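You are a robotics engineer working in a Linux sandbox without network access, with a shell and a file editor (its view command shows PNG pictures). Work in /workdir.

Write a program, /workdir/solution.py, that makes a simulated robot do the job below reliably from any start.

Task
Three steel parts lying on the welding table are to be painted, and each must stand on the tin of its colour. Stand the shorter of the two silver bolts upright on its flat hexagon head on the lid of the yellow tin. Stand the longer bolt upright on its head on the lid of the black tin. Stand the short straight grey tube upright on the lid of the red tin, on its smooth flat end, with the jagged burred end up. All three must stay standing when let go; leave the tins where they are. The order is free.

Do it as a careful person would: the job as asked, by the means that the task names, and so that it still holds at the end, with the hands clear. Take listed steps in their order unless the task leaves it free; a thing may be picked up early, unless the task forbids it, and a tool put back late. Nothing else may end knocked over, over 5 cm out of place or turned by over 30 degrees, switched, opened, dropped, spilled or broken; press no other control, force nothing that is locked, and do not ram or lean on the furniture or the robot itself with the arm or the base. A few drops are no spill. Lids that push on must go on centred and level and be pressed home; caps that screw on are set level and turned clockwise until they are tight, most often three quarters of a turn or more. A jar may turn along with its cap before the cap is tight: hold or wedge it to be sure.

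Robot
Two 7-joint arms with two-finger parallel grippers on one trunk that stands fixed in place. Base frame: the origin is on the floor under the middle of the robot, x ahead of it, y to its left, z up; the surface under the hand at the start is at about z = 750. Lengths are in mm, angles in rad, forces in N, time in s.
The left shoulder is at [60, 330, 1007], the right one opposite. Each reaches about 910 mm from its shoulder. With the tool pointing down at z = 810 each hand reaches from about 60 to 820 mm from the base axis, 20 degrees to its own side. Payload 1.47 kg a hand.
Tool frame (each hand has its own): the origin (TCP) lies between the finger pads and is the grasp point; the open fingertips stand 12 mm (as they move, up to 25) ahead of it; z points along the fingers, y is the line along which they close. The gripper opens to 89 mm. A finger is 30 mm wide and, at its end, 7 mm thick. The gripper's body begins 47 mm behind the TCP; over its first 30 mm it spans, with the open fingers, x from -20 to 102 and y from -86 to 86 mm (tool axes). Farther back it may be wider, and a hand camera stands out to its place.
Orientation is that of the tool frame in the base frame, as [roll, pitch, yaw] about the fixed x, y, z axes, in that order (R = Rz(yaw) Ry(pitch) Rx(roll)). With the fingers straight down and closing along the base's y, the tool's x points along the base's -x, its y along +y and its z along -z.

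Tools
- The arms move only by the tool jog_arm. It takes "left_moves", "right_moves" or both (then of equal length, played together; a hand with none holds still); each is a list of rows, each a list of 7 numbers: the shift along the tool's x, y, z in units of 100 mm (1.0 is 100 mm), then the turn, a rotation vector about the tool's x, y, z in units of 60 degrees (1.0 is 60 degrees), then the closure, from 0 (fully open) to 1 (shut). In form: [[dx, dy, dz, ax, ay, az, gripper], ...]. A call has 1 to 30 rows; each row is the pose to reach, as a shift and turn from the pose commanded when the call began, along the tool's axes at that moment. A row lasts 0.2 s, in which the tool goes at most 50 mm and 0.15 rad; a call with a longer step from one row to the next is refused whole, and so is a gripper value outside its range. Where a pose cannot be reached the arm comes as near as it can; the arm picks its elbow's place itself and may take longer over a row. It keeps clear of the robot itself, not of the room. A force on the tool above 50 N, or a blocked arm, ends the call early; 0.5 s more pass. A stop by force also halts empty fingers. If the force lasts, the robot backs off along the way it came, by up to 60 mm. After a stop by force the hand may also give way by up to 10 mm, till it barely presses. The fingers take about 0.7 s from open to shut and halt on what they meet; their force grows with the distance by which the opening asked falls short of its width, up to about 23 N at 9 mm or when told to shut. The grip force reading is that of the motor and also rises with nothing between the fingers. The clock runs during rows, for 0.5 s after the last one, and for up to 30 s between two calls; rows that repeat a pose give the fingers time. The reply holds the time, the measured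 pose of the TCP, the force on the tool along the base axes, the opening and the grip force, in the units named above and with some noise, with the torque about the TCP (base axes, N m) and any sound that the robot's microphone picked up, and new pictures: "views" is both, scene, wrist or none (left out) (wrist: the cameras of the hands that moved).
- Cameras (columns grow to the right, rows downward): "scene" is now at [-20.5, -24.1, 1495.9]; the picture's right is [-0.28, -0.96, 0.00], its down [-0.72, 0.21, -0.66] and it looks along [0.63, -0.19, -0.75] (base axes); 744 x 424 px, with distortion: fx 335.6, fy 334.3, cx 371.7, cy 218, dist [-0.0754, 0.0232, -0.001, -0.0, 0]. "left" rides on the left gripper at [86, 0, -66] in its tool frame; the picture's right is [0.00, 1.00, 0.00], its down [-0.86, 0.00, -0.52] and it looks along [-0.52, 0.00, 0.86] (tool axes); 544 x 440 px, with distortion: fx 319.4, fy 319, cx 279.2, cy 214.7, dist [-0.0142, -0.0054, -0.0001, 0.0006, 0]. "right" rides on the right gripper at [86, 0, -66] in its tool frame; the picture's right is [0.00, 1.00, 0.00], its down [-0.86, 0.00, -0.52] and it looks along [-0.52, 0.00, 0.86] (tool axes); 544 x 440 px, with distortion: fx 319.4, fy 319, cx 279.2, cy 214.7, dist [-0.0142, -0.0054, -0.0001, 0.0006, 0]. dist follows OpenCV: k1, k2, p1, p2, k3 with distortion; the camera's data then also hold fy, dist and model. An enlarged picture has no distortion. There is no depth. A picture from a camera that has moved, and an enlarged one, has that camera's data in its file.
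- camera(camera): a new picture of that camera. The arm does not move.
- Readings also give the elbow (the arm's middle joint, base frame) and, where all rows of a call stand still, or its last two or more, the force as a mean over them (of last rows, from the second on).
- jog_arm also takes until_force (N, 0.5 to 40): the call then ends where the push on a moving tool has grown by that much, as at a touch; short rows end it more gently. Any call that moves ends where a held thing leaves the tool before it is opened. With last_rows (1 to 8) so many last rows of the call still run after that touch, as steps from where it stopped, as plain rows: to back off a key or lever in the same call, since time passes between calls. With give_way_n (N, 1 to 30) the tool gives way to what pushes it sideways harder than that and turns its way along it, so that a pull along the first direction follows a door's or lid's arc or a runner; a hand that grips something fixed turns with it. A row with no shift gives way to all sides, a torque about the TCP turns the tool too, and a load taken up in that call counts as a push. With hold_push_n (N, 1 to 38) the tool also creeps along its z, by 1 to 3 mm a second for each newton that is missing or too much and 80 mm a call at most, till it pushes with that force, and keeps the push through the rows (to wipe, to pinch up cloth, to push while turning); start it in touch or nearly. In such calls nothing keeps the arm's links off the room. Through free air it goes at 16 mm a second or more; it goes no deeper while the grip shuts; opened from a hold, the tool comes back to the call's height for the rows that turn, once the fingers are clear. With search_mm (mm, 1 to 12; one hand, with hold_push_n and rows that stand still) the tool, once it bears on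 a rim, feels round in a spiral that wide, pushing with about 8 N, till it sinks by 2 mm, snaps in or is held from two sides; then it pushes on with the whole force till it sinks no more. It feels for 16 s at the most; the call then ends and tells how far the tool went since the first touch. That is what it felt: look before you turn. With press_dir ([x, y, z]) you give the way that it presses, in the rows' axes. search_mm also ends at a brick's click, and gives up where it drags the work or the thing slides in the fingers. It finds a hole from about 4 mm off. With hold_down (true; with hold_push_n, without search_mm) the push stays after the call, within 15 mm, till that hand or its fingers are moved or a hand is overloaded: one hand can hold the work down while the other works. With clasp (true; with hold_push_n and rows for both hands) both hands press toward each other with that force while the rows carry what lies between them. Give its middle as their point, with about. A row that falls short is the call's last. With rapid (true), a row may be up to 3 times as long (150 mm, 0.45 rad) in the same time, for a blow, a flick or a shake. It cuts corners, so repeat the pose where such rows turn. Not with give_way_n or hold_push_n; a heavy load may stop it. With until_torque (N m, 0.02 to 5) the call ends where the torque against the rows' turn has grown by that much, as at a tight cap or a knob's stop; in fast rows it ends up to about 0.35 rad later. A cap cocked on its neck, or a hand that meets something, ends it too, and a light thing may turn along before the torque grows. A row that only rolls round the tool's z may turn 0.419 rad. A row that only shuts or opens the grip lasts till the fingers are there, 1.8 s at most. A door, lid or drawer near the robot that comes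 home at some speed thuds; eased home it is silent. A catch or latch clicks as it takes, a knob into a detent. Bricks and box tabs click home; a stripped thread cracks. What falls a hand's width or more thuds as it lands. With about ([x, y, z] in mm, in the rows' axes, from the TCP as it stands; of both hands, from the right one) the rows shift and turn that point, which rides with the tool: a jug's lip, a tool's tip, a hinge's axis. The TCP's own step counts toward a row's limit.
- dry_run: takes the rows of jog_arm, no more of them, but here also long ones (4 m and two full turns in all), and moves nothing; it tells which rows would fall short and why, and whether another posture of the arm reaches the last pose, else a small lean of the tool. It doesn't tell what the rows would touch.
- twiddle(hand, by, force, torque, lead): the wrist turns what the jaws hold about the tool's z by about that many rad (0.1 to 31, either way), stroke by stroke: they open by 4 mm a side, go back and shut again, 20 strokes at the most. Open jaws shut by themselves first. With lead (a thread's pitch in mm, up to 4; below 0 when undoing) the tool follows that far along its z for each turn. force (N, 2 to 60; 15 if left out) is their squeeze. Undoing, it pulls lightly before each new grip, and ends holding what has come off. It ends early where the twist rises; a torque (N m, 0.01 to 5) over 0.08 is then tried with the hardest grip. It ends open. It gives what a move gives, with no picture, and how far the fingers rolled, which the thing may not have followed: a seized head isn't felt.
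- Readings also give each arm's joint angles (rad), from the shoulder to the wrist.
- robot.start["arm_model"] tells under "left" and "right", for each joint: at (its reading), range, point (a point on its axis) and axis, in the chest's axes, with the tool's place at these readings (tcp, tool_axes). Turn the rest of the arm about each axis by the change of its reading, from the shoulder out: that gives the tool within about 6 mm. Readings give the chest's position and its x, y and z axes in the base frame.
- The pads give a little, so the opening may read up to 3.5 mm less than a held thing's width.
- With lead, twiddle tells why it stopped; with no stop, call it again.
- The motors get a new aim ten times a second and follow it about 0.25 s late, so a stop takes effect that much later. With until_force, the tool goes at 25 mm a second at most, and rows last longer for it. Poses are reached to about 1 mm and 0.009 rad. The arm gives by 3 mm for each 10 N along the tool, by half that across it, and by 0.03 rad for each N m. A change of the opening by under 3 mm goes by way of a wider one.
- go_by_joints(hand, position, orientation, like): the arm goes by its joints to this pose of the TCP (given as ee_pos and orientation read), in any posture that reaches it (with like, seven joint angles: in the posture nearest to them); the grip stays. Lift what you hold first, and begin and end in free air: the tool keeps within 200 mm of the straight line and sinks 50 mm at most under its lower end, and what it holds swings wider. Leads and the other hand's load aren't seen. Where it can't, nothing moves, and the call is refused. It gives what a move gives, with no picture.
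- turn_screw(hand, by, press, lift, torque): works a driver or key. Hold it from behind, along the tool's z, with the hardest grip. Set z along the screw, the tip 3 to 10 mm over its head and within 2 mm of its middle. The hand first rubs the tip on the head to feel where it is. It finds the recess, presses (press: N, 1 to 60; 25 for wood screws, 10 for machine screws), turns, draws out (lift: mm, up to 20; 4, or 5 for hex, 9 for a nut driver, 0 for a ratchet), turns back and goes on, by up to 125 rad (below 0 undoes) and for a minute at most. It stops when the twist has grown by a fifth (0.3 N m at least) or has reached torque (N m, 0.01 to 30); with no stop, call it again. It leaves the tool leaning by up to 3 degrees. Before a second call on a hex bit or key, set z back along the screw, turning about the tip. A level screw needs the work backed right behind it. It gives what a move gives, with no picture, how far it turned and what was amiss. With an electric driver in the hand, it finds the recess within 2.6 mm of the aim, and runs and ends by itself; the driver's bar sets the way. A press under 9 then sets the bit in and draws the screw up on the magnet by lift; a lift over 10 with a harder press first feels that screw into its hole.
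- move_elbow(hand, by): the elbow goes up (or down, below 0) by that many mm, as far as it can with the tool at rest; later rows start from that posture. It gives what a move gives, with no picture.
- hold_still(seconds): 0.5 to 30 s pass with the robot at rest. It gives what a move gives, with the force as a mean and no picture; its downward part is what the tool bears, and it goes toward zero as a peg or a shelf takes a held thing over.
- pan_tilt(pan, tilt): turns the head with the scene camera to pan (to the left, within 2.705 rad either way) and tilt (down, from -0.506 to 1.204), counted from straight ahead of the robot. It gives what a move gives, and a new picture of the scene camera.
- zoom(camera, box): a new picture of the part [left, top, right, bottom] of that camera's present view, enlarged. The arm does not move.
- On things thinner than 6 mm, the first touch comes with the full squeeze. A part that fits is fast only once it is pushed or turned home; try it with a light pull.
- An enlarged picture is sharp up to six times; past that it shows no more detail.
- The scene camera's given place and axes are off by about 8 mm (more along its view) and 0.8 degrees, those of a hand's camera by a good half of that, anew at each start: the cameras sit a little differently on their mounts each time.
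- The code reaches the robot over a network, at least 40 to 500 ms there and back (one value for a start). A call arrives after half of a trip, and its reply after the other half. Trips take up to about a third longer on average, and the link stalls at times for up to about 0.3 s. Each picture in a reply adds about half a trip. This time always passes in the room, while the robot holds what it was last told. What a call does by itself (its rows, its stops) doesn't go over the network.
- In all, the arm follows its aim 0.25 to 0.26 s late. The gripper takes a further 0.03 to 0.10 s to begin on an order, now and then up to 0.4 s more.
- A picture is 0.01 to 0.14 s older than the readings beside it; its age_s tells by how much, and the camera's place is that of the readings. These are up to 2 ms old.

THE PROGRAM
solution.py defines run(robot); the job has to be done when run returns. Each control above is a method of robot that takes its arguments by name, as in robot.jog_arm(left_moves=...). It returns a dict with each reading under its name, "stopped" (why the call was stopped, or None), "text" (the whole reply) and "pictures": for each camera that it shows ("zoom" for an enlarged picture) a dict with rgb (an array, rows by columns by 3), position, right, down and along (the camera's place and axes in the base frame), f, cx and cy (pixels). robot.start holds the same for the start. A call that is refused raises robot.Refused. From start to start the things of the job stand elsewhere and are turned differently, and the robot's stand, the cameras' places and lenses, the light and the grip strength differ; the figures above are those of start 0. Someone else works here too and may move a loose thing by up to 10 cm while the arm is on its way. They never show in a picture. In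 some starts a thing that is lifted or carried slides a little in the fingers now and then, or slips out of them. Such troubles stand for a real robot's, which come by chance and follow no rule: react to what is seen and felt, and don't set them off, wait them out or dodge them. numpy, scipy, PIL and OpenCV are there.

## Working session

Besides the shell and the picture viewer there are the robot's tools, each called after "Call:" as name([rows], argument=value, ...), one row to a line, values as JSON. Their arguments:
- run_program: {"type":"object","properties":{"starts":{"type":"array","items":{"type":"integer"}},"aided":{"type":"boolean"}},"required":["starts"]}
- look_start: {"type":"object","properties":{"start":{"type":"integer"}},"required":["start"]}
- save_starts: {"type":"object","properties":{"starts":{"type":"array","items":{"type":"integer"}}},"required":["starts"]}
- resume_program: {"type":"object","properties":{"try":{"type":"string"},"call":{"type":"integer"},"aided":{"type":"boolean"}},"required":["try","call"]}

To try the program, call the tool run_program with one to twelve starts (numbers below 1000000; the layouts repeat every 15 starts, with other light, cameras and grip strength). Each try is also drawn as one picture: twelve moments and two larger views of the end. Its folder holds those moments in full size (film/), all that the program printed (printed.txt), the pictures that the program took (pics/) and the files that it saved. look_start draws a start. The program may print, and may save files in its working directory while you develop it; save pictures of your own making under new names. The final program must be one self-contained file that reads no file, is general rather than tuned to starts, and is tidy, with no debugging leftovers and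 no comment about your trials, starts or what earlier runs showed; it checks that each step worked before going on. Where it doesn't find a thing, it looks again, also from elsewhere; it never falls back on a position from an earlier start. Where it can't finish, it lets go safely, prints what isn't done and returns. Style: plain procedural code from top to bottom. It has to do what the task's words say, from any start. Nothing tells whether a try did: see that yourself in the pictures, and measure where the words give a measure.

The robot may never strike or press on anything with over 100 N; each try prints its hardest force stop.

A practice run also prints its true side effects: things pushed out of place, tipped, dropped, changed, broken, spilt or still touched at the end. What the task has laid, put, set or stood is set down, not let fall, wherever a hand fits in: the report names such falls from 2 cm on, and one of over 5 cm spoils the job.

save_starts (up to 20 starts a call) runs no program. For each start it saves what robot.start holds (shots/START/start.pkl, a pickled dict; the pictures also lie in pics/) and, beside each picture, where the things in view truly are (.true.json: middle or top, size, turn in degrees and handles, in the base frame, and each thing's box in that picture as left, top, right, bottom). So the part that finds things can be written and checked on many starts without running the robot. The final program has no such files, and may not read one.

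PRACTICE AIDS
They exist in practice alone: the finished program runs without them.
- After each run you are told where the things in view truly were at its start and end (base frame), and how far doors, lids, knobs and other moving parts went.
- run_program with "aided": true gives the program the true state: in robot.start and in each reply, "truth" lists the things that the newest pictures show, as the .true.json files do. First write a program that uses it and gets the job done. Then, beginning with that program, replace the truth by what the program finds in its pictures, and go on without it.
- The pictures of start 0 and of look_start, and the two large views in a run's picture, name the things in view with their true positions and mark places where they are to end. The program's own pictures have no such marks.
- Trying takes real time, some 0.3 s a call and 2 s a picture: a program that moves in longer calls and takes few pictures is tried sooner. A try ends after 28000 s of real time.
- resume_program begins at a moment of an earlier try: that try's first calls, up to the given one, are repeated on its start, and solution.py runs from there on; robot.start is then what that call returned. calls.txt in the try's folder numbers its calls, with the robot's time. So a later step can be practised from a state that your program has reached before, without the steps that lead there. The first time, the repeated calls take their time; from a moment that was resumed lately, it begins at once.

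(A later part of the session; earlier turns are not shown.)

View /workdir/pics/scenes0.png

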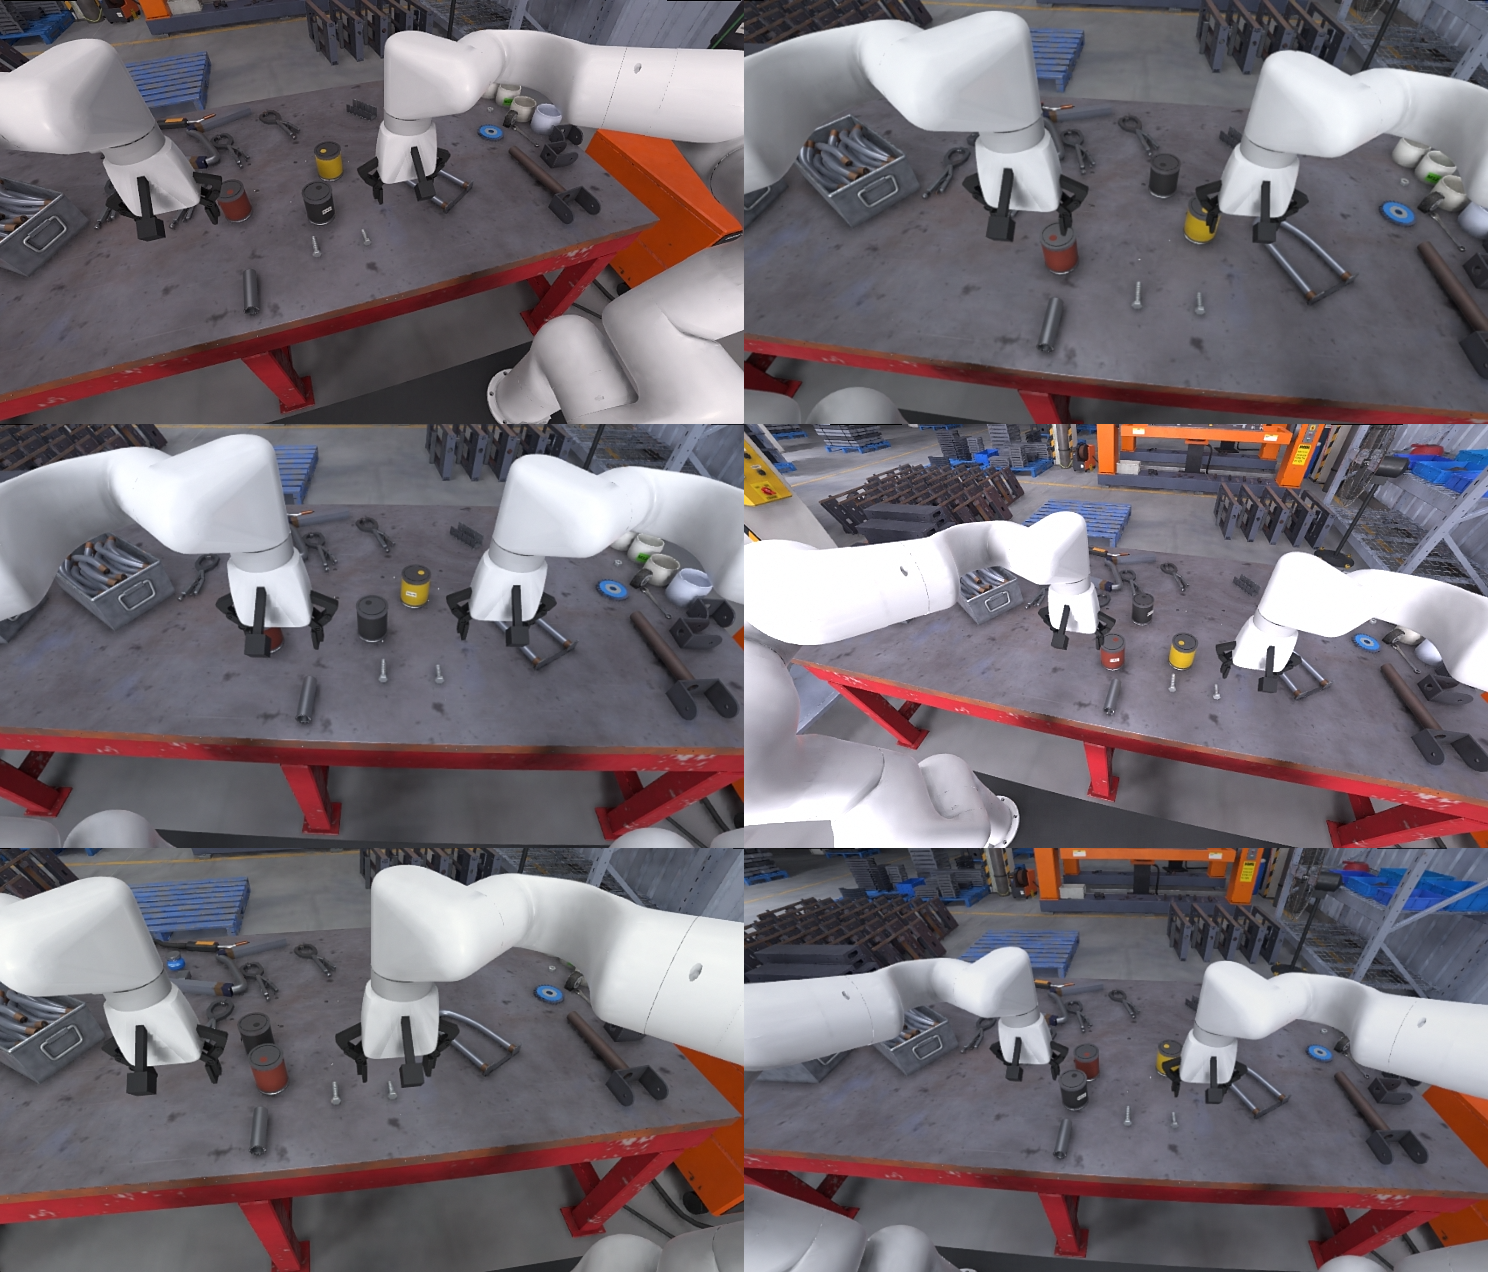

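View /workdir/pics/scenes1.png

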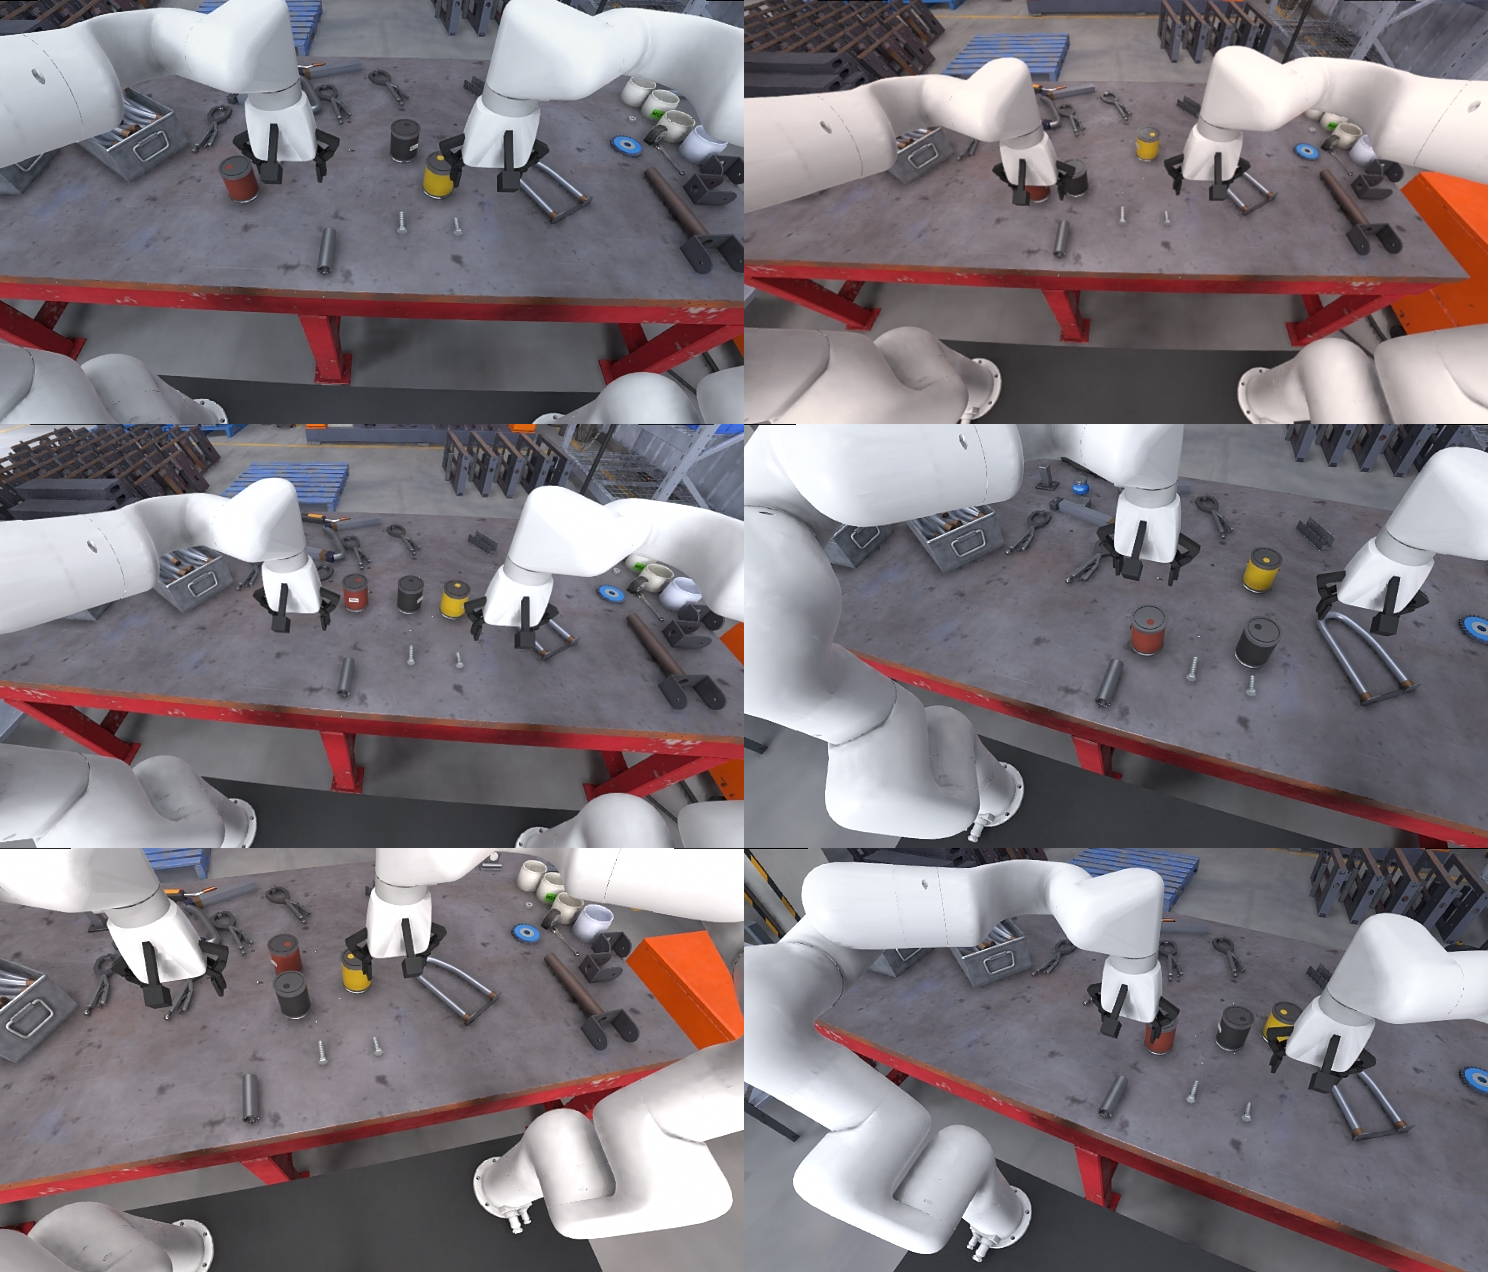

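View /workdir/pics/scenes2.png

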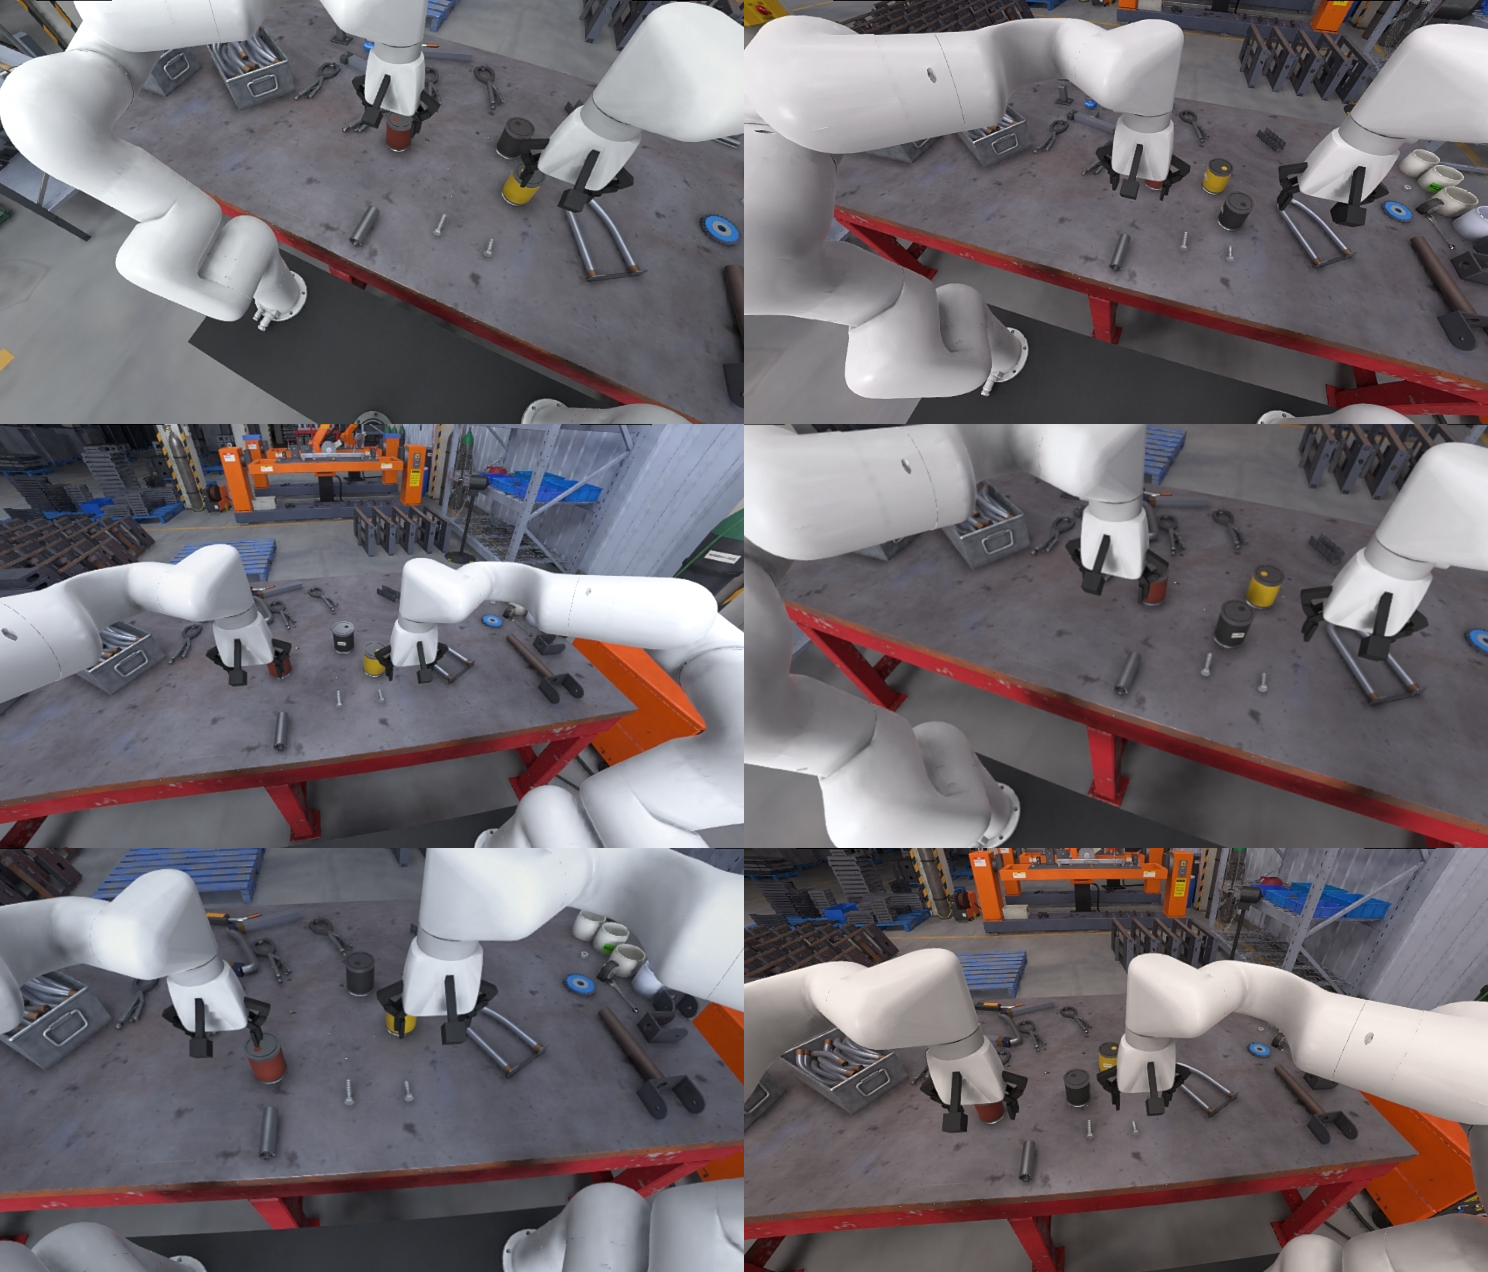

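```bash
mkdir -p /workdir/dev; cd /workdir; cat > dev/base.py <<'EOF'
import numpy as np, pickle, time
from scipy.spatial.transform import Rotation as Rot
S = {}
def pose(hand):
    r = S['last']
    return np.array(r[hand+'_ee_pos'], float), Rot.from_euler('xyz', r[hand+'_orientation']).as_matrix()
def move(robot, hand, p1, R1, grip, step=40., turn=0.13, **kw):
    p0, R0 = pose(hand)
    d = R0.T @ (np.array(p1, float) - p0); w = Rot.from_matrix(R0.T @ R1).as_rotvec()
    n = int(max(1, np.ceil(np.linalg.norm(d)/step), np.ceil(np.linalg.norm(w)/turn)))
    n = min(n,30)
    rows = [[*(d*k/n/100), *(w*k/n/(np.pi/3)), grip] for k in range(1, n+1)]
    S['last'] = robot.jog_arm(**{hand+'_moves': [[float(x) for x in r] for r in rows]}, **kw)
    return S['last']
def down(yaw, tilt=0):
    # tool x points to heading yaw; tilt>0 leans tool z toward +tool x
    x = np.array([np.cos(yaw), np.sin(yaw), 0]); z = np.array([0,0,-1.])
    R = np.c_[x, np.cross(z,x), z]
    return R @ Rot.from_rotvec([0,tilt,0]).as_matrix()
def proj(pic, P):
    d = np.atleast_2d(P) - pic['position']
    z = d @ pic['along']
    return np.c_[pic['cx']+pic['f']*(d@pic['right'])/z, pic['cy']+pic['f']*(d@pic['down'])/z]
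EOF
cat dev/base.py > solution.py; cat >> solution.py <<'EOF'
def run(robot):
    S['last'] = robot.start
    print(robot.start['truth'])
    T = {t['name']: t for t in (robot.start['truth']['things'] if isinstance(robot.start['truth'],dict) else robot.start['truth'])}
    sc = robot.start['pictures']['scene']
    for n in ['tube stub', '55 mm hex bolt', 'black enamel tin']:
        u,v = proj(sc, np.array(T[n]['centre']))[0]
        z = robot.zoom(camera='scene', box=[int(u-62), int(v-35), int(u+62), int(v+35)])
        print(z['text'], {k:(v if k!='rgb' else v.shape) for k,v in z['pictures']['zoom'].items()}, z.keys())
    c = np.array(T['tube stub']['centre'])
    r = move(robot, 'left', c+[-30,0,130], down(np.pi), 0, views='wrist')
    print(r['text'])
    z = robot.zoom(camera='left', box=[172,100,372,330])
    print({k:(v if k!='rgb' else v.shape) for k,v in z['pictures']['zoom'].items()})
    r = move(robot, 'left', c+[-30,100,250], down(np.pi), 1, views='wrist')
    c = np.array(T['55 mm hex bolt']['centre'])
    r = move(robot, 'right', c+[-30,0,130], down(np.pi), 0, views='wrist')
    z = robot.zoom(camera='right', box=[182,130,362,290])
    r = move(robot, 'right', c+[80,-37,200], down(np.pi), 0, views='wrist')
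    r = move(robot, 'right', [400,-150,1050], down(np.pi), 0.8, views='wrist')
    print(r['text'])
    print(robot.dry_run(right_moves=[[0,0,1,0,0,0,0],[-5,0,1,0,0,0,0],[-2,0,1,0,0,3,0],[-2,0,1,0,0,-3,0]]))
    R = down(np.pi/2, np.pi/2)
    r = robot.go_by_joints(hand='right', position=[400,0,1100], orientation=[float(a) for a in Rot.from_matrix(R).as_euler('xyz')])
    S['last']=r
    print(r['text'])
    r = robot.pan_tilt(pan=-0.2, tilt=0.8)
    print(r['text'])
    z = robot.zoom(camera='scene', box=[250,130,530,290])
EOF
```

```text
(no output)
```

Call:
run_program(starts=[0], aided=true)

```text
start 0: the program ran to its end; ended at 19 s after 14 calls; force stops 0; side effects: none; picture: runs/002_start0/film.png
truly, at the start (base frame, mm): 40 mm hex bolt middle [554.0, -140.0, 759.0], turned -90.0 degrees; yellow enamel tin middle [862.0, -101.0, 800.0], turned 73.0 degrees; 55 mm hex bolt middle [562.0, 0.0, 759.0], turned -90.0 degrees; black enamel tin middle [681.0, -37.0, 800.0], turned -67.0 degrees; tube stub middle [465.0, 180.0, 767.0], turned -90.0 degrees; primer tin middle [765.0, 207.0, 800.0], turned 167.0 degrees
truly, at the end (base frame, mm): 40 mm hex bolt middle [554.0, -140.0, 759.0], turned -90.0 degrees; yellow enamel tin middle [862.0, -101.0, 800.0], turned 73.0 degrees; 55 mm hex bolt middle [562.0, 0.0, 759.0], turned -90.0 degrees; black enamel tin middle [681.0, -37.0, 800.0], turned -67.0 degrees; tube stub middle [465.0, 180.0, 767.0], turned -90.0 degrees; primer tin middle [765.0, 207.0, 800.0], turned 167.0 degrees
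 hex bolt', 'centre': [554.0, -140.0, 759.0], 'size': [24.0, 21.0, 49.0], 'yaw': -90.0, 'tilt': 95, 'foot_top_z': [747.0, 771.0]}, {'name': 'yellow enamel tin', 'centre': [862.0, -101.0, 800.0], 'size': [86.0, 86.0, 100.0], 'yaw': 73.0, 'tilt': 0, 'foot_top_z': [750.0, 850.0]}, {'name': '55 mm hex bolt', 'centre': [562.0, 0.0, 759.0], 'size': [24.0, 21.0, 64.0], 'yaw': -90.0, 'tilt': 94, 'foot_top_z': [747.0, 771.0]}, {'name': 'black enamel tin', 'centre': [681.0, -37.0, 800.0], 'size': [86.0, 86.0, 100.0], 'yaw': -67.0, 'tilt': 0, 'foot_top_z': [750.0, 850.0]}, {'name': 'tube stub', 'centre': [465.0, 180.0, 767.0], 'size': [34.0, 34.0, 110.0], 'yaw': -90.0, 'tilt': 90, 'foot_top_z': [743.0, 790.0]}, {'name': 'primer tin', 'centre': [765.0, 207.0, 800.0], 'size': [86.0, 86.0, 100.0], 'yaw': 167.0, 'tilt': 0, 'foot_top_z': [750.0, 850.0]}], 'pictures': {}}
<frozen runpy>:88: UserWarning: Gimbal lock detected. Setting third angle to zero since it is not possible to uniquely determine all angles.
clock: 16.9
left_ee_pos: [434.2, 280.8, 1017.0]
left_orientation: [-3.141, 0.003, 3.138]
left_contact_force: [-0.1, -0.9, -0.1]
left_moment: [0.01, 0.01, -0.01]
left_finger_gap: 0.1
left_grasp_force: 18.2
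left_joint angles: [0.552, -0.368, -0.365, 2.238, -0.136, 1.25, -2.892]
left_elbow: [20.2, 376.3, 1299.7]
right_ee_pos: [400.1, 0.1, 1100.2]
right_orientation: [0.726, -1.569, -2.297]
right_contact_force: [0.3, -0.4, 0.4]
right_moment: [0.0, 0.02, 0.0]
right_finger_gap: 18.0
right_grasp_force: 0.0
right_joint angles: [1.778, -0.946, -1.161, 2.51, 1.285, 0.48, -2.229]
right_elbow: [153.5, -539.9, 1194.7]
chest position: [-0.0, 0.1, 1007.2]
chest axes: [[1.0, 0.0, 0.0], [0.0, 1.0, 0.0], [0.0, 0.0, 1.0]]
head pan, tilt: [-0.288, 0.852]
clock: 18.2
left_ee_pos: [434.2, 280.7, 1017.0]
left_orientation: [-3.141, 0.003, 3.138]
left_contact_force: [-0.6, 0.0, 0.4]
left_moment: [0.01, -0.02, -0.03]
left_finger_gap: 0.1
left_grasp_force: 18.5
left_joint angles: [0.552, -0.368, -0.365, 2.238, -0.136, 1.25, -2.892]
left_elbow: [20.2, 376.3, 1299.7]
right_ee_pos: [400.1, 0.2, 1100.1]
right_orientation: [1.351, -1.568, -2.922]
right_contact_force: [0.2, -0.6, -0.1]
right_moment: [0.02, -0.02, 0.03]
right_finger_gap: 18.0
right_grasp_force: 0.0
right_joint angles: [1.778, -0.946, -1.159, 2.51, 1.283, 0.48, -2.229]
right_elbow: [155.8, -540.5, 1197.1]
chest position: [-0.0, 0.1, 1007.2]
chest axes: [[1.0, 0.0, 0.0], [0.0, 1.0, 0.0], [0.0, 0.0, 1.0]]
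head pan, tilt: [-0.199, 0.799]
```

```bash
cd /workdir; ls -R runs | head -60; cut -c1-700 runs/002_start0/printed.txt | grep -v '^left_\|^right_\|^chest' | head -40; cat runs/002_start0/calls.txt | cut -c1-200
```

```text
runs:
002_start0

runs/002_start0:
calls.txt
film
film.png
pics
printed.txt
solution.py

runs/002_start0/film:
00_0s.png
01_0s.png
02_8s.png
03_8s.png
04_8s.png
05_14s.png
06_14s.png
07_18s.png
08_18s.png
09_18s.png
10_19s.png
11_19s.png

runs/002_start0/pics:
000_left.json
000_left.png
000_right.json
000_right.png
000_scene.json
000_scene.png
001_zoom.json
001_zoom.png
002_zoom.json
002_zoom.png
003_zoom.json
003_zoom.png
004_left.json
004_left.png
005_zoom.json
005_zoom.png
006_left.json
006_left.png
007_right.json
007_right.png
009_zoom.json
009_zoom.png
010_right.json
010_right.png
011_right.json
011_right.png
015_scene.json
015_scene.png
016_zoom.json
016_zoom.png
[{'name': '40 mm hex bolt', 'centre': [554.0, -140.0, 759.0], 'size': [24.0, 21.0, 49.0], 'yaw': -90.0, 'tilt': 95, 'foot_top_z': [747.0, 771.0]}, {'name': 'yellow enamel tin', 'centre': [862.0, -101.0, 800.0], 'size': [86.0, 86.0, 100.0], 'yaw': 73.0, 'tilt': 0, 'foot_top_z': [750.0, 850.0]}, {'name': '55 mm hex bolt', 'centre': [562.0, 0.0, 759.0], 'size': [24.0, 21.0, 64.0], 'yaw': -90.0, 'tilt': 94, 'foot_top_z': [747.0, 771.0]}, {'name': 'black enamel tin', 'centre': [681.0, -37.0, 800.0], 'size': [86.0, 86.0, 100.0], 'yaw': -67.0, 'tilt': 0, 'foot_top_z': [750.0, 850.0]}, {'name': 'tube stub', 'centre': [465.0, 180.0, 767.0], 'size': [34.0, 34.0, 110.0], 'yaw': -90.0, 'tilt': 90, 'foot
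5.72 times; it has an f, cx and cy of its own {'position': array([ -20.5,  -24.1, 1495.9]), 'right': array([-0.2837, -0.9589,  0.    ]), 'down': array([-0.7212,  0.2134, -0.659 ]), 'along': array([ 0.6319, -0.187 , -0.7521]), 'f': 1918.4, 'cx': 1178.7, 'cy': -206.9, 'age_s': 0.035, 'rgb': (423, 744, 3)} dict_keys(['stopped', 'text', '5.72 times; it has an f, cx and cy of its own', 'truth', 'pictures'])
5.91 times; it has an f, cx and cy of its own {'position': array([ -20.5,  -24.1, 1495.9]), 'right': array([-0.2838, -0.9589,  0.    ]), 'down': array([-0.7212,  0.2134, -0.659 ]), 'along': array([ 0.6319, -0.187 , -0.7521]), 'f': 1984.0, 'cx': 789.6, 'cy': 60.8, 'age_s': 0.036, 'rgb': (423, 744, 3)} dict_keys(['stopped', 'text', '5.91 times; it has an f, cx and cy of its own', 'truth', 'pictures'])
5.92 times; it has an f, cx and cy of its own {'position': array([ -20.5,  -24.1, 1495.9]), 'right': array([-0.2838, -0.9589,  0.    ]), 'down': array([-0.7212,  0.2134, -0.659 ]), 'along': array([ 0.6319, -0.187 , -0.7521]), 'f': 1988.2, 'cx': 765.8, 'cy': 319.8, 'age_s': 0.033, 'rgb': (423, 744, 3)} dict_keys(['stopped', 'text', '5.92 times; it has an f, cx and cy of its own', 'truth', 'pictures'])
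clock: 2.9
left joints allow a turn about the tool's z of: [0.349, -5.76]
head pan, tilt: [-0.288, 0.852]
{'position': array([348.3, 179.3, 962.7]), 'right': array([-2.e-04,  1.e+00, -5.e-04]), 'down': array([8.556e-01, 4.000e-04, 5.177e-01]), 'along': array([ 5.177e-01, -3.000e-04, -8.556e-01]), 'f': 609.9, 'cx': 285.9, 'cy': 220.1, 'age_s': 0.043, 'rgb': (442, 544, 3)}
clock: 13.6
right joints allow a turn about the tool's z of: [5.76, -1.571]
head pan, tilt: [-0.288, 0.852]
{'stopped': None, 'text': 'right hand would fall short: row 2, 3, 4 (row 2: the arm is stretched; short by 167.0 mm and 0.0 rad; another posture of the arm reaches the last pose)', 'right hand would fall short': 'row 2, 3, 4 (row 2: the arm is stretched; short by 167.0 mm and 0.0 rad; another posture of the arm reaches the last pose)', 'truth': [{'name': '40 mm hex bolt', 'centre': [554.0, -140.0, 759.0], 'size': [24.0, 21.0, 49.0], 'yaw': -90.0, 'tilt': 95, 'foot_top_z': [747.0, 771.0]}, {'name': 'yellow enamel tin', 'centre': [862.0, -101.0, 800.0], 'size': [86.0, 86.0, 100.0], 'yaw': 73.0, 'tilt': 0, 'foot_top_z': [750.0, 850.0]}, {'name': '55 mm hex bolt', 'centre': [562.0, 0.0, 759.0], 
<frozen runpy>:88: UserWarning: Gimbal lock detected. Setting third angle to zero since it is not possible to uniquely determine all angles.
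clock: 16.9
head pan, tilt: [-0.288, 0.852]
clock: 18.2
head pan, tilt: [-0.199, 0.799]
1 0.2 s zoom
2 0.6 s zoom
3 1.0 s zoom
4 2.9 s jog_arm
5 3.3 s zoom
6 5.0 s jog_arm
7 8.1 s jog_arm
8 8.4 s zoom
9 11.1 s jog_arm
10 13.6 s jog_arm
11 14.1 s dry_run
12 16.9 s go_by_joints
13 18.2 s pan_tilt
14 18.6 s zoom
```

View /workdir/runs/002_start0/film.png

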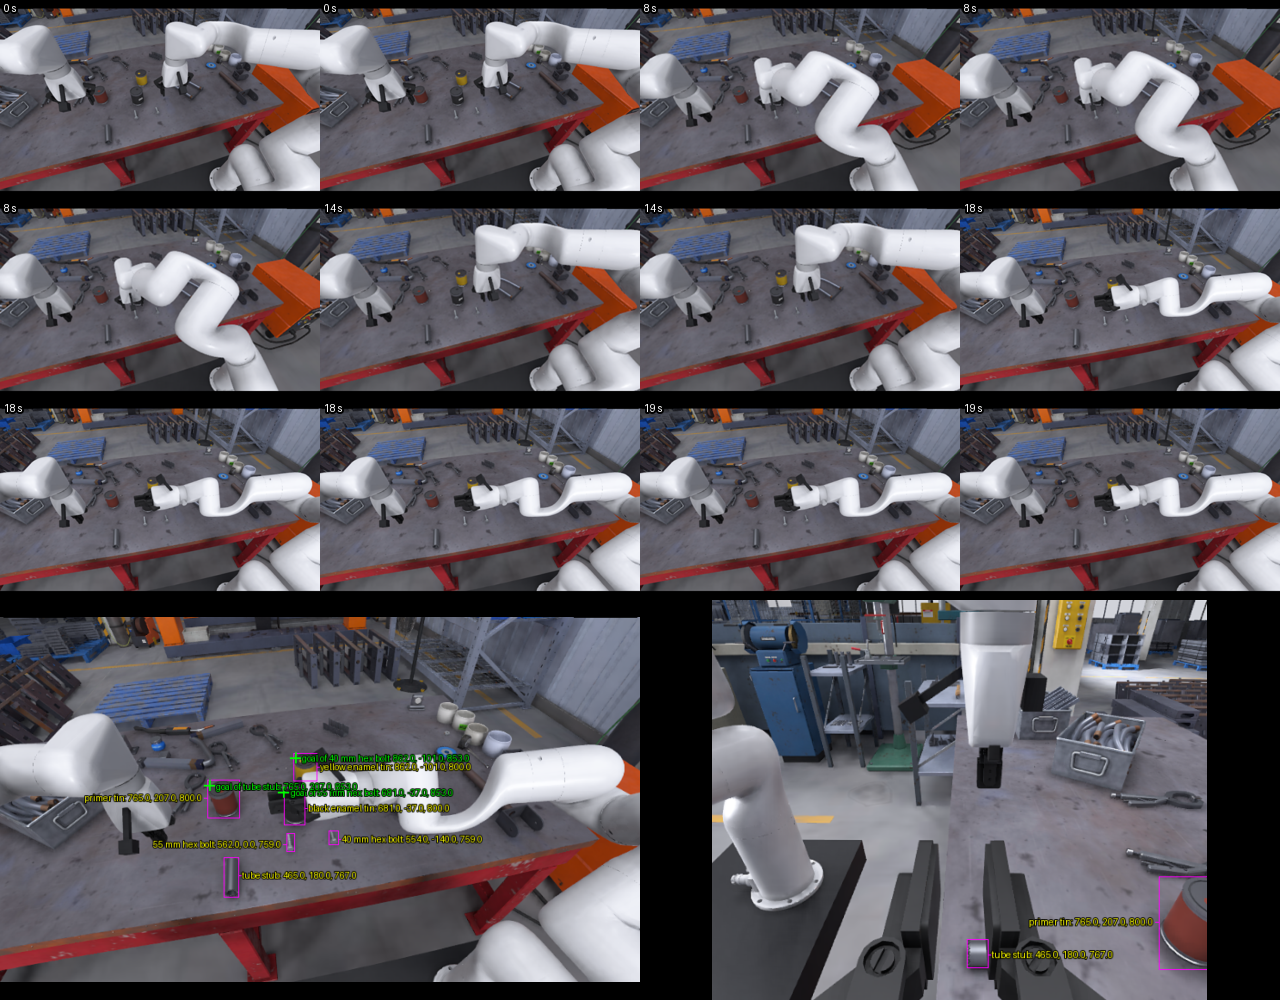

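```bash
cd /workdir; cat > dev/mont.py <<'EOF'
import sys
from PIL import Image, ImageDraw
def mont(files, out, cols=3, w=500, h=None):
    ims=[(Image.open(f) if isinstance(f,str) else Image.fromarray(f)).convert('RGB') for f in files]
    h=h or int(w*0.81)
    rows=(len(ims)+cols-1)//cols
    M=Image.new('RGB',(cols*w,rows*h))
    for i,im in enumerate(ims):
        s=min(w/im.width,h/im.height); im=im.resize((int(im.width*s),int(im.height*s)),Image.LANCZOS)
        if isinstance(files[i],str): ImageDraw.Draw(im).text((2,2),files[i].replace('runs/','').replace('pics/',''),fill=(255,255,0))
        M.paste(im,((i%cols)*w,(i//cols)*h))
    M.save(out)
if __name__=='__main__':
    mont(sys.argv[4:],sys.argv[1],int(sys.argv[2]),int(sys.argv[3]))
EOF
P=runs/002_start0/pics; python3 dev/mont.py pics/m.png 3 520 $P/00[1-9]*.png $P/01[016]*.png
```

```text
(no output)
```

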